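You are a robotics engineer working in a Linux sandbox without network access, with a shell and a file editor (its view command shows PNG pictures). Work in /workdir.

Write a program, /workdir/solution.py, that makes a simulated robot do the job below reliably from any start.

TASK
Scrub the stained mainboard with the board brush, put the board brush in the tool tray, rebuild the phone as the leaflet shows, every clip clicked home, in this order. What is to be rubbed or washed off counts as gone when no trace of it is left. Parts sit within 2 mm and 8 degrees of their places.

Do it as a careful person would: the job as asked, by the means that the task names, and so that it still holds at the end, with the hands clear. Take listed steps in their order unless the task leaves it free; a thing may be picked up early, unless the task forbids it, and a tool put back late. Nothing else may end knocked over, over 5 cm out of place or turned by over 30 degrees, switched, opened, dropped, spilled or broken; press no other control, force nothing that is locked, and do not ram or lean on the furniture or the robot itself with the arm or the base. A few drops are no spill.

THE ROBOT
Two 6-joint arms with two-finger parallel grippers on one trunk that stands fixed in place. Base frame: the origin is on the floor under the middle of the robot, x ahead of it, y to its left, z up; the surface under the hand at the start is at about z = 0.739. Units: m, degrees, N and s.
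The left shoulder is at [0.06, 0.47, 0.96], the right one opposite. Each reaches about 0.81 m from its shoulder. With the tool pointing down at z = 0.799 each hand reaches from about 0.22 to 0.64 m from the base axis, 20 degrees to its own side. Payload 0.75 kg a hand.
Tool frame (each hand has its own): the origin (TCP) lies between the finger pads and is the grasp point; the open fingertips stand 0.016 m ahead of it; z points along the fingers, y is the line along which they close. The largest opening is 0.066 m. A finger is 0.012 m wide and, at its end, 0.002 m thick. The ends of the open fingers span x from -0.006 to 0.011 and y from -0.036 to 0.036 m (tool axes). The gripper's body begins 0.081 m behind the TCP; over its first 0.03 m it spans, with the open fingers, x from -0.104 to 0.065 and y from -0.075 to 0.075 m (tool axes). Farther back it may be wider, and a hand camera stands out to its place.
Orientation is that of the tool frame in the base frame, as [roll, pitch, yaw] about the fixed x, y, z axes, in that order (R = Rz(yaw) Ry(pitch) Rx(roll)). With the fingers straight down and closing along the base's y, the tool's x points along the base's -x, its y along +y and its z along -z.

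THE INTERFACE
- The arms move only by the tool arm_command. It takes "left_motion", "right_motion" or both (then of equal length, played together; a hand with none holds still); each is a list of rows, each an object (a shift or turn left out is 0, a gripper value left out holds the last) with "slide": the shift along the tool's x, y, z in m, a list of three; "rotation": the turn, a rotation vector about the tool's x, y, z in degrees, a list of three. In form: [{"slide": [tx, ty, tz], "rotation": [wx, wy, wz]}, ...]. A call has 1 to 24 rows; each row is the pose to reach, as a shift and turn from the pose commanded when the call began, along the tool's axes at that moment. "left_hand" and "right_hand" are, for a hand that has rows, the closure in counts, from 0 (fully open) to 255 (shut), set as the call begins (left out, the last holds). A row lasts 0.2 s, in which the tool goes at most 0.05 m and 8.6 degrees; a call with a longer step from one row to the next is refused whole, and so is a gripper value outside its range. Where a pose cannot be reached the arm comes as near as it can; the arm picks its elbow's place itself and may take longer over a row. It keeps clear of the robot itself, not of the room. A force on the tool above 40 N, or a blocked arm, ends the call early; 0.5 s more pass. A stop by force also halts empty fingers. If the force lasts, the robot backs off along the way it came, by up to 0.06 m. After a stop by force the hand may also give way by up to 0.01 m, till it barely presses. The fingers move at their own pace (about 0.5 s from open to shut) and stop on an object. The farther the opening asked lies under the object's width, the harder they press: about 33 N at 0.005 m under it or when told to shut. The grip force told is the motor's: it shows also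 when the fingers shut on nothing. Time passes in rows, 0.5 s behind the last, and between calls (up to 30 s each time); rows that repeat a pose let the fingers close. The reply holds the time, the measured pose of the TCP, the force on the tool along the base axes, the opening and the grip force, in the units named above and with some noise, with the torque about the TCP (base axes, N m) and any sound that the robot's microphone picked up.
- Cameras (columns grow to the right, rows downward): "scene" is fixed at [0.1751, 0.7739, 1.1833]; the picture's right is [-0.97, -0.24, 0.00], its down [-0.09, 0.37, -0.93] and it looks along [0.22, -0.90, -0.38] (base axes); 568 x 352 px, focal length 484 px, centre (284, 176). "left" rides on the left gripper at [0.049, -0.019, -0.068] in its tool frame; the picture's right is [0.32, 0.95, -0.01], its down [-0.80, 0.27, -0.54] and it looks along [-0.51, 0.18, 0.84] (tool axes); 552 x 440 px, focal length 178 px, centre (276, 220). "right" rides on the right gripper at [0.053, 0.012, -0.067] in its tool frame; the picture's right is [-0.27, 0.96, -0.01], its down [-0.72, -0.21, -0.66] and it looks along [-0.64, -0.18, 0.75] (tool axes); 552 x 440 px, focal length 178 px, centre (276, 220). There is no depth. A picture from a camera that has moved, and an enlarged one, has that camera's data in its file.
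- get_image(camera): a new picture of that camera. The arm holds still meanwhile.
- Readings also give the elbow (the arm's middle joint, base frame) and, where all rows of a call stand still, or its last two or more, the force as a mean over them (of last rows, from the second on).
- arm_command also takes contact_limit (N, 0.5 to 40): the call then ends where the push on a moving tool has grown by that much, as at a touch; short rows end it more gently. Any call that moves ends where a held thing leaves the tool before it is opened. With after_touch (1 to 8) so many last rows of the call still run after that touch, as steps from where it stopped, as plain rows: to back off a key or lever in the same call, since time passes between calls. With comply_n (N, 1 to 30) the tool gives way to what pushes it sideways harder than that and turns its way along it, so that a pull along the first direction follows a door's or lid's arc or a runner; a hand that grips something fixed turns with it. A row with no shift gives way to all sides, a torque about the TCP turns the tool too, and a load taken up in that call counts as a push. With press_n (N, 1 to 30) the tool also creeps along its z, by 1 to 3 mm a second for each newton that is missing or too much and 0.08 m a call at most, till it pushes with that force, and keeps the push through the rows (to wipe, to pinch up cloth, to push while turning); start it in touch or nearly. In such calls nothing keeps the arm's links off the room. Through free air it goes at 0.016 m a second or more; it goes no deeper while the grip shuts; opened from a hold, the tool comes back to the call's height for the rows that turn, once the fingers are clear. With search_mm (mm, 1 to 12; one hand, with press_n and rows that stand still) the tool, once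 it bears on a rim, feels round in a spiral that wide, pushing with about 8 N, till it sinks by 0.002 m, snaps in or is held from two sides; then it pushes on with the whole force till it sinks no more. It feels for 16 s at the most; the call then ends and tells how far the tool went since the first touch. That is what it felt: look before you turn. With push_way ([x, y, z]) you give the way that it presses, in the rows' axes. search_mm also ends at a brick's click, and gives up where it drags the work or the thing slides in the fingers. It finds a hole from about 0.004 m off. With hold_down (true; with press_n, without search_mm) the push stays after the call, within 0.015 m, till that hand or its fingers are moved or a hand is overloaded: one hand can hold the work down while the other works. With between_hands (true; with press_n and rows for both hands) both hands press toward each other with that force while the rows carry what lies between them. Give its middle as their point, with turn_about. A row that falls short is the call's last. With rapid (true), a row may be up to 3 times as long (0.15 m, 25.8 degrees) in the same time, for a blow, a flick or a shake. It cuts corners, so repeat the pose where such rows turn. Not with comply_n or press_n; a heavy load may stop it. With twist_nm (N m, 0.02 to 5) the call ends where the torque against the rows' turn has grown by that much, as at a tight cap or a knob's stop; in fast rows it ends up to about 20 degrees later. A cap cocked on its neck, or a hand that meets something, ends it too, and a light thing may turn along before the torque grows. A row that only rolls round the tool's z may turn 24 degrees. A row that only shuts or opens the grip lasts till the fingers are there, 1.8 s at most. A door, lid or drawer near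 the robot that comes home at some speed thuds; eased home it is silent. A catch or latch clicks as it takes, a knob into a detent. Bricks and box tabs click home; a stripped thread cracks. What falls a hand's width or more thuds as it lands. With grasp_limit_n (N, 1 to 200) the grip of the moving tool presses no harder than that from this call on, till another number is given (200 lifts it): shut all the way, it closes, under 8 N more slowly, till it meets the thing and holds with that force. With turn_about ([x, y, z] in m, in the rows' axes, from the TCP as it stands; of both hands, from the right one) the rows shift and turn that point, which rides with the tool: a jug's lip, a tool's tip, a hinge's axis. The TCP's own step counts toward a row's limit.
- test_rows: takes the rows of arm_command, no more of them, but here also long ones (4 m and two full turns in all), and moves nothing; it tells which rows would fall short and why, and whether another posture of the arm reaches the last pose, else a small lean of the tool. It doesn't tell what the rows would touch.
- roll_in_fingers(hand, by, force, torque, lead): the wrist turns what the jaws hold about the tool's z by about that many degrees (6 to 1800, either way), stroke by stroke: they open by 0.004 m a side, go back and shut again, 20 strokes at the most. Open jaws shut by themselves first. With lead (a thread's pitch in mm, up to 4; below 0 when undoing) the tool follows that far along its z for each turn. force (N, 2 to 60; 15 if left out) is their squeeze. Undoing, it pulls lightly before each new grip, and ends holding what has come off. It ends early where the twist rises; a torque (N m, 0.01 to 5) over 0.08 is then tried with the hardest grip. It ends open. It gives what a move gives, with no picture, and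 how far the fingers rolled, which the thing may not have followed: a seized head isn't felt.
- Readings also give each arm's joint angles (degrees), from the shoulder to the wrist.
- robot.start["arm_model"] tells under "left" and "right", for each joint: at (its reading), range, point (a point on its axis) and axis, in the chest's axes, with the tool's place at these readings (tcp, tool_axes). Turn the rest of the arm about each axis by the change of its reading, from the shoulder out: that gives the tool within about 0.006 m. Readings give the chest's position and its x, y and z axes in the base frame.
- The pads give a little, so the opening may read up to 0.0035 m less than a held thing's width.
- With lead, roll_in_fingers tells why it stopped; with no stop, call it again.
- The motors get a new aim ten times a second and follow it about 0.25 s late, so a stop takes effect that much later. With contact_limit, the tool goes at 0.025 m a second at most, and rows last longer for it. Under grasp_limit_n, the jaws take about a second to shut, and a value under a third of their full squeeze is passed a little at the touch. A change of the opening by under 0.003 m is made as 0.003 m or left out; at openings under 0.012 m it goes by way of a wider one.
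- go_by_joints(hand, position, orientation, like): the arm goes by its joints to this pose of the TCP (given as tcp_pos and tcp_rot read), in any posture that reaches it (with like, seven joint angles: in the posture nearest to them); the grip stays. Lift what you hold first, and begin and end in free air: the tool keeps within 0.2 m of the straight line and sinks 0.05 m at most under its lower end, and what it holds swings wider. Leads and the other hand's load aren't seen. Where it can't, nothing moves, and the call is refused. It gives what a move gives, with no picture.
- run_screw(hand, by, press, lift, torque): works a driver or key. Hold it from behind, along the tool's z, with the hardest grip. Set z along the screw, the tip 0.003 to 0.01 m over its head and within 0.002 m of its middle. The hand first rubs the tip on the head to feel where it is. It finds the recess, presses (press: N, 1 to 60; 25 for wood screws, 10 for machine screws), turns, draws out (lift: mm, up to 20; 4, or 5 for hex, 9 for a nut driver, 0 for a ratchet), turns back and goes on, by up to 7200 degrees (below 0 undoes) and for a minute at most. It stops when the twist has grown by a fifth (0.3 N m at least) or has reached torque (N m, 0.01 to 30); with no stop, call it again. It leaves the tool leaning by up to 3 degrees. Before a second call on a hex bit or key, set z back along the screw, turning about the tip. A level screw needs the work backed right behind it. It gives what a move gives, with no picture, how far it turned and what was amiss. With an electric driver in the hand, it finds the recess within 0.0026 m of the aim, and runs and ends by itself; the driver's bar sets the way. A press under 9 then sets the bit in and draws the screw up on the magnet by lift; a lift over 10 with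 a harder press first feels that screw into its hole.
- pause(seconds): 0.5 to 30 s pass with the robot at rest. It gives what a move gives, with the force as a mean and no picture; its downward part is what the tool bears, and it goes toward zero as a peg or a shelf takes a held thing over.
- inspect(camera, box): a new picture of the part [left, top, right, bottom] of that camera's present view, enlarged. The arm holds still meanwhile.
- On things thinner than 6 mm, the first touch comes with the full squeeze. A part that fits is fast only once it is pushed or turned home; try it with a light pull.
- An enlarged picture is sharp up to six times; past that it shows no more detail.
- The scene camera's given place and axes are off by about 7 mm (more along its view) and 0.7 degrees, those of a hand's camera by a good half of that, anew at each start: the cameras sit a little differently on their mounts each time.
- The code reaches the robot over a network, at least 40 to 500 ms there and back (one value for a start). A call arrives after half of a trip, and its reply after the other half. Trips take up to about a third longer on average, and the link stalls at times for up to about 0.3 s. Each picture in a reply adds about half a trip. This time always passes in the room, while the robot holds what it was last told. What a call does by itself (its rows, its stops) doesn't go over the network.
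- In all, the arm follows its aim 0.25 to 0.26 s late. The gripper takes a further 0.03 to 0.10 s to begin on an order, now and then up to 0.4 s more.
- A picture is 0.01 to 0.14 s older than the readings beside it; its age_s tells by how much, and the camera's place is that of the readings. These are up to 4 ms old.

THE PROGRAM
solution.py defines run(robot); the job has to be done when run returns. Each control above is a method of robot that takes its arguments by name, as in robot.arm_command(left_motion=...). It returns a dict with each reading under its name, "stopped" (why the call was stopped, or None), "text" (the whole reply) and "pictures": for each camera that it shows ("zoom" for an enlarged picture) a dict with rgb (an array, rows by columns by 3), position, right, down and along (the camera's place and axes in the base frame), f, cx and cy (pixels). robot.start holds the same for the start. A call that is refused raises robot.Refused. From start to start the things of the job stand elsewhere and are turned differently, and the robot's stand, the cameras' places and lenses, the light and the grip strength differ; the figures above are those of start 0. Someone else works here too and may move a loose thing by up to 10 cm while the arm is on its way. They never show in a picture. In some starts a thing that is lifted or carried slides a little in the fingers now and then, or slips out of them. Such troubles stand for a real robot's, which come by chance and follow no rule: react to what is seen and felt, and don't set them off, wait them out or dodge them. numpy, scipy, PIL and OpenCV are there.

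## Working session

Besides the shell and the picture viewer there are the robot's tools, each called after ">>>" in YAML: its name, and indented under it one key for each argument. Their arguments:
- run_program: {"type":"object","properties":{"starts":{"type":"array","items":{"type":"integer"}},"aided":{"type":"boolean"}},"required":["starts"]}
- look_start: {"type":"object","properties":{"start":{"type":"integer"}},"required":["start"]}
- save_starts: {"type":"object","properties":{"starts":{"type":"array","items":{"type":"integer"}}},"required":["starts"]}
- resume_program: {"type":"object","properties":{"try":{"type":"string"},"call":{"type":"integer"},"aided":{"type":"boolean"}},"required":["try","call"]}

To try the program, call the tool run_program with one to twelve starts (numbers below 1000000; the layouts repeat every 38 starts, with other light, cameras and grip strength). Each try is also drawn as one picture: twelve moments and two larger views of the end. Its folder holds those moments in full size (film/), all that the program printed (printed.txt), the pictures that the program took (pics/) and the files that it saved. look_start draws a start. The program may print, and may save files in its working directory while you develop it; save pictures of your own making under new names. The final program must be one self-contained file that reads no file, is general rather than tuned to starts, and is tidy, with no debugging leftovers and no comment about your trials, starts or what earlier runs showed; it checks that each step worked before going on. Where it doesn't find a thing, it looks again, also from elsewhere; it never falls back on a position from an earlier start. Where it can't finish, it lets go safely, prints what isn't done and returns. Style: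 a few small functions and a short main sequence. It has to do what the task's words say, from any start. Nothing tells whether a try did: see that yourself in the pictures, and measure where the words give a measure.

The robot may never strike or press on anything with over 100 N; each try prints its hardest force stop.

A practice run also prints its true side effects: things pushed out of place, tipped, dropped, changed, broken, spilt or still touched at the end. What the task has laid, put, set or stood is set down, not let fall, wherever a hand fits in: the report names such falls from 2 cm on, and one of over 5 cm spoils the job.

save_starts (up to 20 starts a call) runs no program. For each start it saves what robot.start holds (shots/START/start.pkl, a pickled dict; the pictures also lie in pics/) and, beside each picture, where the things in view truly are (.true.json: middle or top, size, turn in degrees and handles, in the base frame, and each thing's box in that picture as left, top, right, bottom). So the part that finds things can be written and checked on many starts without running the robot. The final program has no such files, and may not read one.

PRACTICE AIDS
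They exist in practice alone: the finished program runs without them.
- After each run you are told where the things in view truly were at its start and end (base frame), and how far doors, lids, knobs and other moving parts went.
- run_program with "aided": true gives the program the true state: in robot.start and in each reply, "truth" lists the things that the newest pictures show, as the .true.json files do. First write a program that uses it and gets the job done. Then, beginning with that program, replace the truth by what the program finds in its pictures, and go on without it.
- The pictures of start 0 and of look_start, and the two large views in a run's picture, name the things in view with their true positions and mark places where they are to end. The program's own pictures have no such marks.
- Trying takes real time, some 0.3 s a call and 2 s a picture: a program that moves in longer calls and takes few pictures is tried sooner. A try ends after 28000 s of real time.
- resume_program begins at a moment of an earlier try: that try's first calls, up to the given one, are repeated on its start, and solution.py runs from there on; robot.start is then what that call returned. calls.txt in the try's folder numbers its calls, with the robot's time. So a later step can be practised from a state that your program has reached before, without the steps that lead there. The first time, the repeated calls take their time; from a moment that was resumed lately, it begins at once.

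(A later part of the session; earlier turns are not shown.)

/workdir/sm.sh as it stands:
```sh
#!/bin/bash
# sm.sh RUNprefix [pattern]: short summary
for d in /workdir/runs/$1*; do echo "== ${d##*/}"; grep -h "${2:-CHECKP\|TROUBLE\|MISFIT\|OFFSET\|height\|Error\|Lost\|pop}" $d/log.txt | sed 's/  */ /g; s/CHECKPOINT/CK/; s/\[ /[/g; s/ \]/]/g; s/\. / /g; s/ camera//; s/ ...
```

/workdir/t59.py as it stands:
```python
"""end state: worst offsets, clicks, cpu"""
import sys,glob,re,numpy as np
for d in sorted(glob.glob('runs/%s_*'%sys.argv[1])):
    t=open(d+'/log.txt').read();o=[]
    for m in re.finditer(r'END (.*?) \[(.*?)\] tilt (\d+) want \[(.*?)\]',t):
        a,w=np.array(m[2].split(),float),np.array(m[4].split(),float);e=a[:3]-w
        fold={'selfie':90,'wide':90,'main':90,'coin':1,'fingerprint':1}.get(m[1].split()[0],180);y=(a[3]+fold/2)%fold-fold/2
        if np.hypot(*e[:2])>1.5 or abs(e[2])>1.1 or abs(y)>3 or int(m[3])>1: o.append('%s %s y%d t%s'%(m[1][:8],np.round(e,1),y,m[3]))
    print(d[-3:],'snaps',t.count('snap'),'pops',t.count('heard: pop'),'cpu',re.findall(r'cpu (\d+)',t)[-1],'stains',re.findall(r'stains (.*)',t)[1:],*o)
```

>>> run_program:
  starts: [190,195,278,295,287,269,270,267,276,279,281,283]
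  aided: true

```text
start 190: the program ran to its end; ended at 3845 s after 2714 calls; force stops 18, the hardest at 40 N; side effects: phone frame is still touched; picture: runs/046_start190/film.png
truly, at the start (base frame, m): board brush middle [0.334, 0.058, 0.747], turned -104.0 degrees; stained mainboard middle [0.502, 0.229, 0.754], turned -98.0 degrees; tool tray top [0.283, -0.249, 0.743], turned -96.0 degrees; earpiece middle [0.599, 0.087, 0.754], turned 102.0 degrees; charging board middle [0.53, 0.153, 0.754], turned -121.0 degrees; flat battery middle [0.47, -0.299, 0.754], turned 73.0 degrees; main camera middle [0.381, 0.182, 0.742], turned 140.0 degrees; wide camera middle [0.459, 0.216, 0.746], turned -111.0 degrees; loudspeaker middle [0.468, 0.155, 0.754], turned 76.0 degrees; link ribbon middle [0.391, -0.28, 0.753], turned -104.0 degrees; board shield middle [0.387, -0.385, 0.753], turned 49.0 degrees; fingerprint sensor middle [0.463, 0.106, 0.753], turned 73.0 degrees; back cover middle [0.525, -0.374, 0.756], turned 71.0 degrees; camera bezel middle [0.451, -0.403, 0.753], turned -118.0 degrees; phone frame middle [0.477, -0.075, 0.764], turned -39.0 degrees; phone jig middle [0.477, -0.075, 0.752], turned -39.0 degrees
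truly, at the end (base frame, m): board brush middle [0.32, -0.003, 0.747], turned -105.0 degrees; stained mainboard middle [0.523, 0.228, 0.754], turned -93.0 degrees; tool tray top [0.288, -0.247, 0.743], turned -96.0 degrees; earpiece middle [0.631, 0.094, 0.754], turned 107.0 degrees; charging board middle [0.557, 0.154, 0.754], turned -116.0 degrees; flat battery middle [0.47, -0.299, 0.754], turned 73.0 degrees; main camera middle [0.381, 0.182, 0.742], turned 140.0 degrees; wide camera middle [0.481, 0.21, 0.746], turned -105.0 degrees; loudspeaker middle [0.509, 0.142, 0.751], turned 90.0 degrees; link ribbon middle [0.391, -0.28, 0.753], turned -104.0 degrees; board shield middle [0.387, -0.385, 0.753], turned 49.0 degrees; back cover middle [0.525, -0.374, 0.756], turned 71.0 degrees; camera bezel middle [0.451, -0.403, 0.753], turned -118.0 degrees; phone frame middle [0.477, -0.074, 0.764], turned -39.0 degrees; phone jig middle [0.477, -0.075, 0.752], turned -39.0 degrees; tool tray middle [0.288, -0.247, 0.749], turned -96.0 degrees

start 195: the program ran to its end; ended at 3907 s after 2380 calls; force stops 0; side effects: none; picture: runs/046_start195/film.png
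truly, at the start (base frame, m): board brush middle [0.395, 0.081, 0.757], turned -105.0 degrees; stained mainboard middle [0.546, 0.259, 0.764], turned -101.0 degrees; tool tray top [0.334, -0.171, 0.753], turned -96.0 degrees; charging board middle [0.568, 0.173, 0.764], turned 56.0 degrees; flat battery middle [0.533, -0.268, 0.765], turned 70.0 degrees; main camera middle [0.437, 0.212, 0.752], turned 96.0 degrees; wide camera middle [0.335, 0.108, 0.752], turned -87.0 degrees; loudspeaker middle [0.514, 0.188, 0.764], turned -102.0 degrees; link ribbon middle [0.466, -0.242, 0.763], turned -112.0 degrees; board shield middle [0.45, -0.342, 0.763], turned -107.0 degrees; back cover middle [0.583, -0.345, 0.767], turned 61.0 degrees; camera bezel middle [0.506, -0.37, 0.764], turned 52.0 degrees; tool tray middle [0.334, -0.171, 0.758], turned -96.0 degrees; phone frame middle [0.531, -0.063, 0.773], turned -47.0 degrees; phone jig middle [0.531, -0.063, 0.762], turned -47.0 degrees; small parts tray middle [0.58, 0.201, 0.756], turned -101.0 degrees
truly, at the end (base frame, m): board brush middle [0.37, 0.085, 0.755], turned 115.0 degrees; stained mainboard middle [0.561, 0.264, 0.764], turned -99.0 degrees; tool tray top [0.333, -0.174, 0.753], turned -96.0 degrees; charging board middle [0.591, 0.187, 0.764], turned 52.0 degrees; flat battery middle [0.533, -0.268, 0.765], turned 70.0 degrees; main camera middle [0.437, 0.212, 0.752], turned 96.0 degrees; wide camera middle [0.323, 0.089, 0.752], turned -42.0 degrees; loudspeaker middle [0.541, 0.181, 0.763], turned -24.0 degrees; link ribbon middle [0.466, -0.242, 0.763], turned -112.0 degrees; board shield middle [0.45, -0.342, 0.763], turned -107.0 degrees; back cover middle [0.583, -0.345, 0.767], turned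 61.0 degrees; camera bezel middle [0.506, -0.37, 0.764], turned 52.0 degrees; phone frame middle [0.531, -0.063, 0.773], turned -47.0 degrees; phone jig middle [0.531, -0.063, 0.762], turned -47.0 degrees; tool tray middle [0.333, -0.174, 0.758], turned -96.0 degrees; large parts tray middle [0.52, -0.318, 0.758], turned -112.0 degrees

start 278: the program ran to its end; ended at 6047 s after 3469 calls; force stops 0; side effects: none; picture: runs/046_start278/film.png
truly, at the start (base frame, m): board brush middle [0.428, 0.074, 0.748], turned -98.0 degrees; stained mainboard middle [0.563, 0.269, 0.755], turned -90.0 degrees; tool tray top [0.398, -0.201, 0.745], turned -103.0 degrees; charging board middle [0.601, 0.194, 0.756], turned -78.0 degrees; flat battery middle [0.576, -0.243, 0.756], turned -100.0 degrees; main camera middle [0.439, 0.21, 0.744], turned -66.0 degrees; loudspeaker middle [0.535, 0.197, 0.756], turned -100.0 degrees; link ribbon middle [0.493, -0.239, 0.754], turned 90.0 degrees; board shield middle [0.526, -0.359, 0.754], turned -101.0 degrees; back cover middle [0.662, -0.301, 0.757], turned -102.0 degrees; camera bezel middle [0.589, -0.356, 0.754], turned 60.0 degrees; tool tray middle [0.398, -0.201, 0.751], turned -103.0 degrees; phone frame middle [0.57, -0.039, 0.765], turned -83.0 degrees; phone jig middle [0.57, -0.039, 0.754], turned -83.0 degrees; large parts tray middle [0.583, -0.297, 0.749], turned -90.0 degrees; small parts tray middle [0.608, 0.22, 0.748], turned -90.0 degrees
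truly, at the end (base frame, m): board brush middle [0.409, -0.201, 0.751], turned -100.0 degrees; tool tray top [0.398, -0.201, 0.745], turned -103.0 degrees; main camera middle [0.584, 0.027, 0.767], turned -172.0 degrees; wide camera middle [0.586, 0.012, 0.767], turned 99.0 degrees; fingerprint sensor middle [0.566, -0.003, 0.77], turned -119.0 degrees; back cover middle [0.57, -0.039, 0.77], turned -83.0 degrees; camera bezel middle [0.585, 0.019, 0.772], turned 103.0 degrees; tool tray middle [0.398, -0.201, 0.751], turned -103.0 degrees; large parts tray middle [0.583, -0.297, 0.749], turned -90.0 degrees; grey barrel plug middle [0.601, -0.51, 0.746], turned 87.0 degrees; red banana plug middle [0.596, -0.53, 0.746], turned 87.0 degrees; yellow banana plug middle [0.595, -0.55, 0.746], turned 87.0 degrees; black banana plug middle [0.594, -0.57, 0.746], turned 87.0 degrees; blue banana plug middle [0.593, -0.59, 0.746], turned 87.0 degrees; small parts tray middle [0.608, 0.22, 0.748], turned -90.0 degrees; green banana plug middle [0.593, -0.61, 0.746], turned 87.0 degrees

start 295: the program ran to its end; ended at 4717 s after 3824 calls; force stops 0; side effects: none; picture: runs/046_start295/film.png
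truly, at the start (base frame, m): board brush middle [0.339, 0.03, 0.742], turned -89.0 degrees; stained mainboard middle [0.527, 0.224, 0.748], turned -87.0 degrees; tool tray top [0.39, -0.263, 0.738], turned -91.0 degrees; charging board middle [0.572, 0.146, 0.749], turned 117.0 degrees; flat battery middle [0.578, -0.282, 0.749], turned -89.0 degrees; main camera middle [0.49, 0.129, 0.741], turned -15.0 degrees; loudspeaker middle [0.51, 0.151, 0.749], turned 77.0 degrees; link ribbon middle [0.492, -0.288, 0.747], turned -86.0 degrees; board shield middle [0.532, -0.406, 0.747], turned 112.0 degrees; back cover middle [0.662, -0.332, 0.75], turned 98.0 degrees; camera bezel middle [0.606, -0.396, 0.748], turned -73.0 degrees; tool tray middle [0.39, -0.263, 0.744], turned -91.0 degrees; phone frame middle [0.567, -0.082, 0.758], turned -137.0 degrees; phone jig middle [0.567, -0.082, 0.747], turned -137.0 degrees; small parts tray middle [0.574, 0.176, 0.741], turned -87.0 degrees; large parts tray middle [0.589, -0.338, 0.742], turned -85.0 degrees
truly, at the end (base frame, m): board brush middle [0.382, -0.267, 0.746], turned -91.0 degrees; tool tray top [0.39, -0.263, 0.738], turned -91.0 degrees; charging board middle [0.512, -0.113, 0.759], turned -137.0 degrees; flat battery middle [0.561, -0.094, 0.759], turned -137.0 degrees; loudspeaker middle [0.534, -0.137, 0.759], turned 43.0 degrees; link ribbon middle [0.529, -0.078, 0.761], turned -137.0 degrees; fingerprint sensor middle [0.594, -0.057, 0.763], turned -66.0 degrees; back cover middle [0.567, -0.081, 0.763], turned -137.0 degrees; camera bezel middle [0.623, -0.059, 0.765], turned 46.0 degrees; tool tray middle [0.39, -0.263, 0.744], turned -91.0 degrees; large parts tray middle [0.589, -0.34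, 0.742], turned -85.0 degrees; screen cloth middle [0.637, 0.421, 0.755], its own corners [[0.739, 0.433, 0.74], [0.7, 0.45, 0.735], [0.549, 0.486, 0.735], [0.655, 0.318, 0.741]], 24% lying open; grey barrel plug middle [0.615, -0.549, 0.739], turned 92.0 degrees; small parts tray middle [0.575, 0.176, 0.741], turned -87.0 degrees; red banana plug middle [0.611, -0.569, 0.739], turned 92.0 degrees; yellow banana plug middle [0.612, -0.589, 0.739], turned 92.0 degrees

start 287: the program ran to its end; ended at 5771 s after 3190 calls; force stops 0; side effects: none; picture: runs/046_start287/film.png
truly, at the start (base frame, m): board brush middle [0.343, 0.025, 0.741], turned -80.0 degrees; stained mainboard middle [0.431, 0.245, 0.747], turned -79.0 degrees; tool tray top [0.388, -0.216, 0.737], turned -85.0 degrees; charging board middle [0.484, 0.181, 0.748], turned 92.0 degrees; flat battery middle [0.585, -0.261, 0.749], turned 64.0 degrees; main camera middle [0.378, 0.29, 0.74], turned 111.0 degrees; wide camera middle [0.33, 0.099, 0.745], turned -65.0 degrees; loudspeaker middle [0.425, 0.163, 0.748], turned -71.0 degrees; link ribbon middle [0.496, -0.274, 0.747], turned -80.0 degrees; board shield middle [0.544, -0.39, 0.747], turned 85.0 degrees; fingerprint sensor middle [0.433, 0.113, 0.747], turned -79.0 degrees; back cover middle [0.671, -0.309, 0.75], turned -91.0 degrees; camera bezel middle [0.609, -0.378, 0.747], turned -90.0 degrees; small parts tray middle [0.485, 0.205, 0.74], turned -79.0 degrees; tool tray middle [0.388, -0.216, 0.742], turned -85.0 degrees; phone frame middle [0.527, -0.057, 0.757], turned -99.0 degrees
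truly, at the end (base frame, m): board brush middle [0.384, -0.22, 0.744], turned -85.0 degrees; stained mainboard middle [0.532, -0.027, 0.757], turned -99.0 degrees; tool tray top [0.388, -0.216, 0.737], turned -85.0 degrees; earpiece middle [0.529, 0.011, 0.759], turned 84.0 degrees; coin motor middle [0.514, 0.014, 0.758], turned 64.0 degrees; charging board middle [0.503, -0.115, 0.758], turned -99.0 degrees; flat battery middle [0.585, -0.261, 0.749], turned 64.0 degrees; main camera middle [0.559, 0.003, 0.759], turned -99.0 degrees; wide camera middle [0.557, -0.013, 0.759], turned -10.0 degrees; selfie camera middle [0.544, 0.009, 0.758], turned -100.0 degrees; loudspeaker middle [0.535, -0.121, 0.758], turned -99.0 degrees; fingerprint sensor middle [0.434, 0.112, 0.747], turned -79.0 degrees; back cover middle [0.671, -0.309, 0.75], turned -91.0 degrees; camera bezel middle [0.609, -0.378, 0.747], turned -90.0 degrees; phone frame middle [0.527, -0.056, 0.757], turned -99.0 degrees; phone jig middle [0.527, -0.057, 0.746], turned -99.0 degrees

start 269: the program ran to its end; ended at 4499 s after 3140 calls; force stops 1, the hardest at 40 N; side effects: none; picture: runs/046_start269/film.png
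truly, at the start (base frame, m): board brush middle [0.353, 0.062, 0.758], turned -96.0 degrees; stained mainboard middle [0.478, 0.267, 0.765], turned -94.0 degrees; tool tray top [0.338, -0.188, 0.754], turned -82.0 degrees; charging board middle [0.517, 0.188, 0.765], turned -120.0 degrees; flat battery middle [0.533, -0.267, 0.766], turned -109.0 degrees; wide camera middle [0.411, 0.045, 0.753], turned 168.0 degrees; loudspeaker middle [0.449, 0.195, 0.765], turned 70.0 degrees; link ribbon middle [0.454, -0.266, 0.764], turned -94.0 degrees; board shield middle [0.479, -0.378, 0.764], turned 100.0 degrees; fingerprint sensor middle [0.45, 0.14, 0.764], turned 84.0 degrees; back cover middle [0.599, -0.33, 0.767], turned 77.0 degrees; camera bezel middle [0.533, -0.374, 0.764], turned 94.0 degrees; tool tray middle [0.338, -0.188, 0.76], turned -82.0 degrees; phone frame middle [0.517, -0.041, 0.774], turned -144.0 degrees; phone jig middle [0.517, -0.041, 0.763], turned -144.0 degrees; small parts tray middle [0.52, 0.215, 0.757], turned -94.0 degrees
truly, at the end (base frame, m): board brush middle [0.331, -0.19, 0.761], turned -86.0 degrees; stained mainboard middle [0.542, -0.023, 0.775], turned -144.0 degrees; tool tray top [0.338, -0.188, 0.754], turned -82.0 degrees; earpiece middle [0.567, 0.005, 0.775], turned -144.0 degrees; charging board middle [0.459, -0.066, 0.775], turned -146.0 degrees; flat battery middle [0.509, -0.051, 0.775], turned -144.0 degrees; main camera middle [0.582, -0.021, 0.776], turned -144.0 degrees; wide camera middle [0.569, -0.03, 0.776], turned 126.0 degrees; loudspeaker middle [0.478, -0.092, 0.775], turned 36.0 degrees; link ribbon middle [0.48, -0.033, 0.777], turned -144.0 degrees; board shield middle [0.552, -0.016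, 0.777], turned -144.0 degrees; fingerprint sensor middle [0.547, -0.019, 0.779], turned 139.0 degrees; back cover middle [0.517, -0.041, 0.779], turned -144.0 degrees; camera bezel middle [0.576, -0.025, 0.781], turned 36.0 degrees; large parts tray middle [0.531, -0.323, 0.759], turned -94.0 degrees; tool tray middle [0.338, -0.188, 0.76], turned -82.0 degrees

start 270: the program ran to its end; ended at 6331 s after 4805 calls; force stops 0; side effects: none; picture: runs/046_start270/film.png
truly, at the start (base frame, m): board brush middle [0.41, 0.143, 0.744], turned -89.0 degrees; stained mainboard middle [0.505, 0.328, 0.751], turned -89.0 degrees; tool tray top [0.396, -0.142, 0.741], turned -92.0 degrees; charging board middle [0.545, 0.253, 0.751], turned -106.0 degrees; flat battery middle [0.583, -0.198, 0.752], turned 105.0 degrees; main camera middle [0.574, 0.364, 0.744], turned -22.0 degrees; wide camera middle [0.46, 0.262, 0.744], turned 0.0 degrees; loudspeaker middle [0.481, 0.254, 0.752], turned 71.0 degrees; link ribbon middle [0.502, -0.198, 0.75], turned 93.0 degrees; board shield middle [0.538, -0.304, 0.75], turned -115.0 degrees; fingerprint sensor middle [0.485, 0.198, 0.75], turned -89.0 degrees; back cover middle [0.668, -0.247, 0.753], turned -92.0 degrees; camera bezel middle [0.605, -0.305, 0.751], turned 97.0 degrees; tool tray middle [0.396, -0.142, 0.747], turned -92.0 degrees; phone frame middle [0.549, 0.008, 0.761], turned -111.0 degrees; phone jig middle [0.549, 0.008, 0.75], turned -111.0 degrees
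truly, at the end (base frame, m): board brush middle [0.392, -0.145, 0.749], turned -92.0 degrees; stained mainboard middle [0.56, 0.036, 0.761], turned -111.0 degrees; tool tray top [0.396, -0.142, 0.741], turned -92.0 degrees; charging board middle [0.514, -0.045, 0.761], turned -112.0 degrees; flat battery middle [0.549, -0.006, 0.762], turned -111.0 degrees; main camera middle [0.593, 0.06, 0.763], turned 70.0 degrees; loudspeaker middle [0.544, -0.057, 0.762], turned -108.0 degrees; link ribbon middle [0.514, -0.006, 0.763], turned 69.0 degrees; board shield middle [0.64, 0.014, 0.747], turned -113.0 degrees; fingerprint sensor middle [0.487, 0.197, 0.75], turned -89.0 degrees; back cover middle [0.668, -0.247, 0.753], turned -92.0 degrees; camera bezel middle [0.605, -0.305, 0.751], turned 97.0 degrees; screen cloth middle [0.627, 0.518, 0.758], its own corners [[0.732, 0.529, 0.743], [0.692, 0.549, 0.738], [0.537, 0.585, 0.737], [0.646, 0.409, 0.752]], 24% lying open; small parts tray middle [0.554, 0.279, 0.744], turned -89.0 degrees; tool tray middle [0.396, -0.142, 0.747], turned -92.0 degrees; grey barrel plug middle [0.618, -0.452, 0.742], turned 93.0 degrees

start 267: the program ran to its end; ended at 4271 s after 3304 calls; force stops 0; side effects: none; picture: runs/046_start267/film.png
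truly, at the start (base frame, m): board brush middle [0.291, 0.055, 0.745], turned -92.0 degrees; stained mainboard middle [0.447, 0.25, 0.752], turned -88.0 degrees; tool tray top [0.309, -0.192, 0.742], turned -97.0 degrees; coin motor middle [0.503, 0.12, 0.752], turned 96.0 degrees; charging board middle [0.486, 0.175, 0.752], turned -64.0 degrees; flat battery middle [0.477, -0.283, 0.752], turned 112.0 degrees; main camera middle [0.36, 0.1, 0.741], turned -173.0 degrees; loudspeaker middle [0.428, 0.178, 0.753], turned -105.0 degrees; link ribbon middle [0.407, -0.31, 0.75], turned 112.0 degrees; board shield middle [0.474, -0.405, 0.75], turned 104.0 degrees; fingerprint sensor middle [0.428, 0.12, 0.751], turned -88.0 degrees; back cover middle [0.57, -0.306, 0.753], turned 100.0 degrees; camera bezel middle [0.528, -0.376, 0.751], turned 130.0 degrees; tool tray middle [0.309, -0.192, 0.748], turned -97.0 degrees; phone frame middle [0.497, -0.049, 0.762], turned -80.0 degrees; phone jig middle [0.497, -0.049, 0.751], turned -80.0 degrees
truly, at the end (base frame, m): board brush middle [0.306, -0.193, 0.748], turned -92.0 degrees; stained mainboard middle [0.493, -0.02, 0.762], turned -81.0 degrees; tool tray top [0.309, -0.192, 0.742], turned -97.0 degrees; earpiece middle [0.479, 0.016, 0.762], turned -80.0 degrees; coin motor middle [0.463, 0.013, 0.762], turned 130.0 degrees; charging board middle [0.494, -0.113, 0.762], turned -83.0 degrees; flat battery middle [0.504, -0.062, 0.763], turned -80.0 degrees; main camera middle [0.509, 0.017, 0.764], turned -79.0 degrees; wide camera middle [0.511, 0.002, 0.764], turned -80.0 degrees; loudspeaker middle [0.526, -0.108, 0.763], turned -80.0 degrees; link ribbon middle [0.474, -0.079, 0.764], turned 100.0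 degrees; board shield middle [0.491, -0.007, 0.765], turned -79.0 degrees; fingerprint sensor middle [0.492, -0.013, 0.766], turned -58.0 degrees; back cover middle [0.498, -0.049, 0.766], turned -80.0 degrees; camera bezel middle [0.51, 0.01, 0.769], turned -80.0 degrees; large parts tray middle [0.504, -0.33, 0.745], turned -68.0 degrees

start 276: the program ran to its end; ended at 3219 s after 2336 calls; force stops 0; side effects: none; picture: runs/046_start276/film.png
truly, at the start (base frame, m): board brush middle [0.33, 0.11, 0.746], turned -90.0 degrees; stained mainboard middle [0.479, 0.257, 0.753], turned -89.0 degrees; tool tray top [0.326, -0.182, 0.743], turned -95.0 degrees; earpiece middle [0.598, 0.13, 0.753], turned -83.0 degrees; coin motor middle [0.533, 0.126, 0.753], turned 104.0 degrees; charging board middle [0.52, 0.189, 0.754], turned 84.0 degrees; flat battery middle [0.505, -0.251, 0.755], turned 82.0 degrees; main camera middle [0.427, 0.386, 0.742], turned -87.0 degrees; wide camera middle [0.374, 0.054, 0.742], turned -19.0 degrees; loudspeaker middle [0.454, 0.178, 0.754], turned -72.0 degrees; link ribbon middle [0.432, -0.253, 0.754], turned -90.0 degrees; board shield middle [0.458, -0.36, 0.753], turned -69.0 degrees; fingerprint sensor middle [0.459, 0.124, 0.753], turned -119.0 degrees; back cover middle [0.577, -0.307, 0.757], turned -102.0 degrees; camera bezel middle [0.52, -0.352, 0.754], turned -100.0 degrees; tool tray middle [0.326, -0.182, 0.749], turned -95.0 degrees
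truly, at the end (base frame, m): board brush middle [0.33, -0.183, 0.751], turned -95.0 degrees; stained mainboard middle [0.49, -0.02, 0.763], turned -80.0 degrees; tool tray top [0.326, -0.182, 0.743], turned -95.0 degrees; earpiece middle [0.476, 0.016, 0.763], turned -81.0 degrees; coin motor middle [0.46, 0.014, 0.764], turned 59.0 degrees; charging board middle [0.492, -0.113, 0.764], turned -81.0 degrees; flat battery middle [0.502, -0.061, 0.764], turned -80.0 degrees; main camera middle [0.506, 0.018, 0.765], turned 9.0 degrees; wide camera middle [0.509, 0.003, 0.765], turned -80.0 degrees; selfie camera middle [0.49, 0.019, 0.764], turned -171.0 degrees; loudspeaker middle [0.524, -0.107, 0.764], turned -80.0 degrees; link ribbon middle [0.472, -0.079, 0.766], turned -81.0 degrees; board shield middle [0.488, -0.007, 0.766], turned -81.0 degrees; fingerprint sensor middle [0.489, -0.013, 0.768], turned -76.0 degrees; back cover middle [0.495, -0.048, 0.768], turned -81.0 degrees; camera bezel middle [0.508, 0.01, 0.77], turned 99.0 degrees

start 279: the program ran to its end; ended at 3983 s after 2661 calls; force stops 1, the hardest at 40 N; side effects: none; picture: runs/046_start279/film.png
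truly, at the start (base frame, m): board brush middle [0.337, 0.076, 0.75], turned -79.0 degrees; stained mainboard middle [0.466, 0.216, 0.757], turned -95.0 degrees; tool tray top [0.298, -0.232, 0.746], turned -91.0 degrees; charging board middle [0.498, 0.138, 0.757], turned 97.0 degrees; flat battery middle [0.467, -0.3, 0.759], turned 80.0 degrees; main camera middle [0.34, 0.279, 0.746], turned 35.0 degrees; wide camera middle [0.547, 0.053, 0.749], turned 48.0 degrees; loudspeaker middle [0.438, 0.142, 0.758], turned -124.0 degrees; link ribbon middle [0.387, -0.309, 0.757], turned 94.0 degrees; board shield middle [0.421, -0.421, 0.757], turned 95.0 degrees; fingerprint sensor middle [0.431, 0.092, 0.756], turned 77.0 degrees; back cover middle [0.551, -0.351, 0.761], turned 80.0 degrees; camera bezel middle [0.485, -0.413, 0.757], turned -119.0 degrees; tool tray middle [0.298, -0.232, 0.752], turned -91.0 degrees; phone frame middle [0.466, -0.087, 0.767], turned -151.0 degrees; phone jig middle [0.466, -0.087, 0.756], turned -151.0 degrees
truly, at the end (base frame, m): board brush middle [0.309, -0.233, 0.753], turned -90.0 degrees; stained mainboard middle [0.492, -0.072, 0.767], turned -151.0 degrees; tool tray top [0.298, -0.232, 0.746], turned -91.0 degrees; earpiece middle [0.521, -0.047, 0.767], turned -151.0 degrees; charging board middle [0.405, -0.104, 0.767], turned -151.0 degrees; flat battery middle [0.457, -0.096, 0.768], turned -151.0 degrees; main camera middle [0.533, -0.075, 0.769], turned -61.0 degrees; wide camera middle [0.519, -0.082, 0.769], turned 119.0 degrees; loudspeaker middle [0.421, -0.133, 0.768], turned -149.0 degrees; board shield middle [0.504, -0.066, 0.77], turned -151.0 degrees; fingerprint sensor middle [0.498, -0.069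, 0.771], turned 48.0 degrees; back cover middle [0.467, -0.086, 0.771], turned -151.0 degrees; camera bezel middle [0.526, -0.078, 0.774], turned -151.0 degrees; large parts tray middle [0.476, -0.358, 0.751], turned -86.0 degrees; tool tray middle [0.298, -0.232, 0.752], turned -91.0 degrees; grey barrel plug middle [0.474, -0.567, 0.747], turned 85.0 degrees

start 281: the program ran to its end; ended at 3925 s after 3081 calls; force stops 0; side effects: none; picture: runs/046_start281/film.png
truly, at the start (base frame, m): board brush middle [0.303, 0.051, 0.754], turned -82.0 degrees; stained mainboard middle [0.39, 0.27, 0.761], turned -74.0 degrees; tool tray top [0.358, -0.179, 0.75], turned -80.0 degrees; coin motor middle [0.477, 0.158, 0.761], turned 94.0 degrees; charging board middle [0.45, 0.206, 0.761], turned 111.0 degrees; flat battery middle [0.549, -0.231, 0.763], turned -67.0 degrees; main camera middle [0.488, 0.244, 0.754], turned 155.0 degrees; loudspeaker middle [0.388, 0.189, 0.762], turned -73.0 degrees; link ribbon middle [0.473, -0.251, 0.761], turned 102.0 degrees; board shield middle [0.527, -0.346, 0.761], turned 99.0 degrees; fingerprint sensor middle [0.401, 0.135, 0.76], turned -69.0 degrees; back cover middle [0.639, -0.275, 0.765], turned -90.0 degrees; camera bezel middle [0.591, -0.337, 0.761], turned -82.0 degrees; phone frame middle [0.496, -0.02, 0.771], turned -116.0 degrees; phone jig middle [0.496, -0.02, 0.76], turned -116.0 degrees; tool tray middle [0.358, -0.179, 0.756], turned -80.0 degrees
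truly, at the end (base frame, m): board brush middle [0.361, -0.181, 0.758], turned -81.0 degrees; stained mainboard middle [0.51, 0.005, 0.771], turned -116.0 degrees; tool tray top [0.358, -0.179, 0.75], turned -80.0 degrees; earpiece middle [0.519, 0.043, 0.771], turned 63.0 degrees; coin motor middle [0.505, 0.05, 0.772], turned 93.0 degrees; charging board middle [0.456, -0.07, 0.771], turned -115.0 degrees; flat battery middle [0.494, -0.034, 0.772], turned -117.0 degrees; main camera middle [0.544, 0.026, 0.773], turned 64.0 degrees; wide camera middle [0.537, 0.012, 0.773], turned -115.0 degrees; loudspeaker middle [0.485, -0.085, 0.772], turned -114.0 degrees; link ribbon middle [0.459, -0.032, 0.773], turned 62.0 degrees; board shield middle [0.515, 0.017, 0.774], turned -115.0 degrees; fingerprint sensor middle [0.512, 0.011, 0.775], turned -39.0 degrees; back cover middle [0.496, -0.021, 0.775], turned -116.0 degrees; camera bezel middle [0.54, 0.02, 0.778], turned -114.0 degrees; screen cloth middle [0.469, 0.483, 0.764], its own corners [[0.564, 0.516, 0.751], [0.523, 0.526, 0.747], [0.367, 0.528, 0.748], [0.502, 0.384, 0.758]], 23% lying open

start 283: the program ran to its end; ended at 3693 s after 2550 calls; force stops 0; side effects: none; picture: runs/046_start283/film.png
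truly, at the start (base frame, m): board brush middle [0.315, 0.08, 0.752], turned -81.0 degrees; stained mainboard middle [0.403, 0.311, 0.758], turned -74.0 degrees; tool tray top [0.369, -0.181, 0.748], turned -73.0 degrees; earpiece middle [0.552, 0.217, 0.759], turned 80.0 degrees; charging board middle [0.46, 0.249, 0.759], turned 123.0 degrees; flat battery middle [0.567, -0.184, 0.76], turned -80.0 degrees; main camera middle [0.475, 0.169, 0.751], turned -174.0 degrees; selfie camera middle [0.492, 0.202, 0.759], turned 109.0 degrees; loudspeaker middle [0.4, 0.231, 0.759], turned -94.0 degrees; link ribbon middle [0.49, -0.21, 0.758], turned -68.0 degrees; board shield middle [0.561, -0.304, 0.758], turned -90.0 degrees; fingerprint sensor middle [0.417, 0.18, 0.758], turned -74.0 degrees; back cover middle [0.662, -0.207, 0.762], turned 105.0 degrees; camera bezel middle [0.617, -0.279, 0.759], turned -68.0 degrees; small parts tray middle [0.46, 0.276, 0.751], turned -74.0 degrees; phone frame middle [0.523, 0.021, 0.768], turned -101.0 degrees
truly, at the end (base frame, m): board brush middle [0.376, -0.184, 0.755], turned -73.0 degrees; tool tray top [0.369, -0.181, 0.748], turned -73.0 degrees; main camera middle [0.556, 0.079, 0.77], turned -100.0 degrees; wide camera middle [0.553, 0.064, 0.77], turned 170.0 degrees; board shield middle [0.531, 0.062, 0.771], turned -100.0 degrees; fingerprint sensor middle [0.53, 0.056, 0.773], turned -69.0 degrees; back cover middle [0.523, 0.021, 0.773], turned -101.0 degrees; camera bezel middle [0.555, 0.072, 0.775], turned -101.0 degrees; small parts tray middle [0.461, 0.275, 0.751], turned -74.0 degrees; screen cloth middle [0.485, 0.528, 0.765], its own corners [[0.583, 0.562, 0.75], [0.54, 0.571, 0.745],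 [0.386, 0.573, 0.745], [0.524, 0.431, 0.751]], 24% lying open; tool tray middle [0.369, -0.181, 0.753], turned -73.0 degrees; large parts tray middle [0.591, -0.235, 0.753], turned -70.0 degrees; grey barrel plug middle [0.674, -0.423, 0.748], turned 104.0 degrees; red banana plug middle [0.675, -0.443, 0.748], turned 104.0 degrees; yellow banana plug middle [0.68, -0.462, 0.748], turned 104.0 degrees; black banana plug middle [0.685, -0.482, 0.748], turned 104.0 degrees
```

```bash
cd /workdir; W=120 ./sm.sh 046 "TROUBLE\|FAILED" | cut -c1-130 | head -190
```

```text
== 046_start190
[214 293s] TROUBLE the board brush is not where it was
[370 513s] TROUBLE stopped in row 9 (right hand): the force on the tool passed its limit at 40 N (the readings are from 
[510 718s] TROUBLE stopped in row 8 (left hand): the force on the tool passed its limit at 40 N (the readings are from a
[551 776s] TROUBLE stopped in row 6 (left hand): the held thing left the tool; the commanded pose is now the measured on
[605 842s] TROUBLE the fingers missed the board brush
[825 1151s] TROUBLE the fingers missed the board brush
[873 1221s] TROUBLE stopped in row 9 (right hand): the force on the tool passed its limit at 40 N (the readings are from
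[933 1299s] TROUBLE the fingers do not get round the board brush
[1100 1535s] TROUBLE the board brush is not where it was
[1145 1600s] TROUBLE the fingers missed the board brush
[1308 1825s] TROUBLE stopped in row 4 (right hand): the force on the tool passed its limit at 40 N (the readings are fro
[1401 1973s] TROUBLE the board brush is not where it was
[1445 2036s] TROUBLE stopped in row 8 (left hand): the force on the tool passed its limit at 40 N (the readings are from
[1569 2214s] TROUBLE the board brush left the tool
[1716 2415s] TROUBLE the fingers do not get round the board brush
[1954 2738s] TROUBLE stopped in row 7 (right hand): the force on the tool passed its limit at 40 N (the readings are fro
[2041 2860s] TROUBLE the board brush is not where it was
[2125 2980s] TROUBLE the board brush is not where it was
[2266 3203s] TROUBLE the fingers missed the board brush
[2317 3276s] TROUBLE stopped in row 8 (right hand): the force on the tool passed its limit at 40 N (the readings are fro
[2328 3290s] TROUBLE stopped in row 2 (right hand): the force on the tool passed its limit at 40 N (the readings are fro
[2484 3515s] TROUBLE stopped in row 5 (right hand): the force on the tool passed its limit at 40 N (the readings are fro
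[2553 3620s] TROUBLE stopped in row 9 (right hand): the force on the tool passed its limit at 40 N (the readings are fro
[2648 3753s] TROUBLE the fingers missed the board brush
[2702 3829s] TROUBLE stopped in row 9 (right hand): the force on the tool passed its limit at 40 N (the readings are fro
== 046_start195
[251 399s] TROUBLE the fingers missed the board brush
[337 534s] TROUBLE the fingers missed the board brush
[421 668s] TROUBLE the fingers missed the board brush
[509 813s] TROUBLE the fingers missed the board brush
[663 1073s] TROUBLE the fingers missed the board brush
[747 1207s] TROUBLE the fingers missed the board brush
[836 1347s] TROUBLE stopped in row 4 (left hand): the held thing left the tool; the commanded pose is now the measured o
[922 1482s] TROUBLE the fingers missed the board brush
[1101 1773s] TROUBLE the fingers missed the board brush
[1187 1911s] TROUBLE stopped in row 3 (left hand): the held thing left the tool; the commanded pose is now the measured 
[1384 2236s] TROUBLE stopped in row 4 (left hand): the held thing left the tool; the commanded pose is now the measured 
[1697 2749s] TROUBLE the board brush is not where it was
[2122 3479s] TROUBLE the fingers missed the board brush
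[2205 3611s] TROUBLE the fingers missed the board brush
== 046_start267
[398 604s] TROUBLE the board brush does not lie in the tool tray
[460 689s] TROUBLE the board brush does not lie in the tool tray
[523 772s] TROUBLE the board brush does not lie in the tool tray
[585 855s] TROUBLE the board brush does not lie in the tool tray
[647 937s] TROUBLE the board brush does not lie in the tool tray
[709 1020s] TROUBLE the board brush does not lie in the tool tray
[771 1103s] TROUBLE the board brush does not lie in the tool tray
[836 1189s] TROUBLE the board brush does not lie in the tool tray
[898 1271s] TROUBLE the board brush does not lie in the tool tray
[960 1353s] TROUBLE the board brush does not lie in the tool tray
[1022 1436s] TROUBLE the board brush does not lie in the tool tray
== 046_start269
[366 577s] TROUBLE the board brush does not lie in the tool tray
[631 939s] TROUBLE stopped in row 2 (right hand): the force on the tool passed its limit at 40 N (the readings are from 
[2145 3138s] TROUBLE stopped in row 17 (left hand): the held thing left the tool; the commanded pose is now the measured
[2213 3237s] TROUBLE the fingers missed the board shield
[2409 3509s] TROUBLE the fingers missed the fingerprint sensor
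[2672 3873s] TROUBLE the back cover is not where it was
[2752 3980s] TROUBLE the fingers missed the back cover
== 046_start270
[367 551s] TROUBLE the board brush is not where it was
[504 748s] TROUBLE stopped in row 15 (left hand): the held thing left the tool; the commanded pose is now the measured o
[1077 1512s] TROUBLE the fingers do not get round the wide
[1138 1583s] TROUBLE the fingers do not get round the wide
[2585 3431s] TROUBLE stopped in row 7 (left hand): the held thing left the tool; the commanded pose is now the measured 
[2995 3949s] TROUBLE the board shield is not where it was
[3117 4125s] TROUBLE the board shield is not where it was
[3547 4670s] TROUBLE the board shield is not where it was
[3684 4868s] TROUBLE the board shield is not where it was
[3830 5078s] TROUBLE the board shield is not where it was
[4309 5682s] TROUBLE the fingers do not get round the board shield
[4703 6179s] TROUBLE stopped in row 14 (right hand): the arm was blocked (upper arm on something outside); the commanded
== 046_start276
[1022 1502s] TROUBLE stopped in row 8 (left hand): the held thing left the tool; the commanded pose is now the measured 
== 046_start278
[246 405s] TROUBLE the board brush is not where it was
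[1044 1917s] TROUBLE the wide sits askew in the fingers
[1099 2015s] TROUBLE the wide sits askew in the fingers
[1154 2112s] TROUBLE the wide sits askew in the fingers
[2870 4996s] TROUBLE the board shield does not go home
[2925 5077s] TROUBLE the phone frame is not where it was
[3000 5208s] TROUBLE stopped in row 1 (right hand): the held thing left the tool; the commanded pose is now the measured
== 046_start279
[467 739s] TROUBLE the selfie is not where it was
[943 1488s] TROUBLE the fingers do not get round the earpiece
[1101 1737s] TROUBLE stopped in row 3 (left hand): the force on the tool passed its limit at 40 N (the readings are from
[1163 1822s] TROUBLE the wide left the tool
== 046_start281
[466 649s] TROUBLE stopped in row 8 (left hand): the held thing left the tool; the commanded pose is now the measured on
[1998 2618s] TROUBLE the fingers do not get round the charging board
[2427 3150s] TROUBLE stopped in row 14 (left hand): the held thing left the tool; the commanded pose is now the measured
[2753 3529s] TROUBLE stopped in row 16 (right hand): the held thing left the tool; the commanded pose is now the measure
== 046_start283
[324 499s] TROUBLE the board brush is not where it was
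[681 1082s] TROUBLE the coin motor has swung round in the fingers
[734 1188s] TROUBLE the fingers missed the coin motor
[1507 2288s] TROUBLE stopped in row 7 (left hand): the held thing left the tool; the commanded pose is now the measured 
== 046_start287
[1298 2215s] TROUBLE the fingers missed the wide
[1381 2386s] TROUBLE the wide sits askew in the fingers
[1772 3095s] TROUBLE the main is not where it was
[1856 3270s] TROUBLE the fingers missed the main
[1966 3540s] TROUBLE the fingers missed the main
[2085 3803s] TROUBLE the fingers missed the main
[2155 3935s] TROUBLE the fingers missed the main
[2273 4253s] TROUBLE the main is not where it was
== 046_start295
[1102 1487s] TROUBLE the wide does not come away freely
[1503 1984s] TROUBLE the mainboard is not where it was
[2743 3464s] TROUBLE the fingers missed the fingerprint sensor
[2812 3540s] TROUBLE the fingers missed the fingerprint sensor
[2880 3614s] TROUBLE the fingers missed the fingerprint sensor
[2948 3689s] TROUBLE the fingers missed the fingerprint sensor
[3025 3771s] TROUBLE the fingers missed the fingerprint sensor
[3280 4095s] TROUBLE the fingers missed the back cover
[3323 4146s] TROUBLE the fingers missed the back cover
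[3381 4209s] TROUBLE the back cover left the tool
[3429 4264s] TROUBLE the fingers missed the back cover
```

```bash
cd /workdir && timeout 100 python3 t59.py 046 | cut -c1-220
```

```text
Traceback (most recent call last):
  File "/workdir/t59.py", line 9, in <module>
    print(d[-3:],'snaps',t.count('snap'),'pops',t.count('heard: pop'),'cpu',re.findall(r'cpu (\d+)',t)[-1],'stains',re.findall(r'stains (.*)',t)[1:],*o)
                                                                            ~~~~~~~~~~~~~~~~~~~~~~~~~~^^^^
IndexError: list index out of range
```

```bash
cd /workdir && cat t59.py; sed -i "s/re.findall(r'cpu (\\\\d+)',t)\[-1\]/re.findall(r'cpu (\\\\d+)',t)[-1:]/" t59.py; timeout 100 python3 t59.py 046 | cut -c1-220; cat sh.sh; tail -3 runs/046_start287/log.txt | cut -c1-200;  tail -3 runs/046_start270/log.txt | cut -c1-200
```

```text
"""end state: worst offsets, clicks, cpu"""
import sys,glob,re,numpy as np
for d in sorted(glob.glob('runs/%s_*'%sys.argv[1])):
    t=open(d+'/log.txt').read();o=[]
    for m in re.finditer(r'END (.*?) \[(.*?)\] tilt (\d+) want \[(.*?)\]',t):
        a,w=np.array(m[2].split(),float),np.array(m[4].split(),float);e=a[:3]-w
        fold={'selfie':90,'wide':90,'main':90,'coin':1,'fingerprint':1}.get(m[1].split()[0],180);y=(a[3]+fold/2)%fold-fold/2
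        if np.hypot(*e[:2])>1.5 or abs(e[2])>1.1 or abs(y)>3 or int(m[3])>1: o.append('%s %s y%d t%s'%(m[1][:8],np.round(e,1),y,m[3]))
    print(d[-3:],'snaps',t.count('snap'),'pops',t.count('heard: pop'),'cpu',re.findall(r'cpu (\d+)',t)[-1],'stains',re.findall(r'stains (.*)',t)[1:],*o)
190 snaps 0 pops 0 cpu [] stains []
195 snaps 0 pops 0 cpu [] stains []
267 snaps 9 pops 0 cpu ['439'] stains ['[154, 46]', '[0, 0]']
269 snaps 9 pops 0 cpu ['372'] stains ['[0, 0]'] board sh [-0.7  0.3 -1.2] y0 t0 camera b [-1.5 -0.2 -0.4] y0 t0
270 snaps 7 pops 0 cpu ['365'] stains ['[0, 0]']
276 snaps 9 pops 0 cpu ['328'] stains ['[0, 0]'] coin mot [-0.3 -0.7 -0.4] y0 t4 board sh [ 0.5 -0.8 -1.2] y-1 t0
278 snaps 9 pops 0 cpu ['369'] stains ['[0, 0]'] board sh [ 0.   0.2 -1.2] y3 t0 camera b [-0.1  0.1 -0.4] y6 t0
279 snaps 9 pops 0 cpu ['370'] stains ['[0, 0]']
281 snaps 9 pops 0 cpu ['480'] stains ['[0, 0]'] coin mot [-0.8  1.  -0.4] y0 t5
283 snaps 9 pops 0 cpu ['483'] stains ['[0, 0]'] board sh [ 0.5  0.  -1.2] y1 t0
287 snaps 6 pops 0 cpu ['1409'] stains ['[0, 0]']
295 snaps 9 pops 0 cpu ['387'] stains ['[0, 0]'] board sh [ 0.5  0.7 -1.2] y4 t0
#!/bin/bash
# sh.sh RUNPREFIX START from to [pattern-to-drop]: log lines between calls
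awk -v a=$3 -v b=$4 '{n=substr($1,2)+0; if (substr($1,1,1)=="[" && n>=a && n<=b) print}' /workdir/runs/$1_start$2/log.txt | grep -v "${5:-steer\|  rub\|   drag}" | sed 's/ sd \[.*//; s/  */ /g; s/\[ /[/g; s/ \]/]/g; s/\. / /g; s/ camera//; s/stained //; s/ [0-9]*s\]/]/; s/ pic [0-9]*//' | cut -c1-${W:-140}
                                                     ^^^^^^^^^^^^^^^^^^^^^^^^^^
KeyError: 'TIME CAP'

                                                     ^^^^^^^^^^^^^^^^^^^^^^^^^^
KeyError: 'TIME CAP'
```

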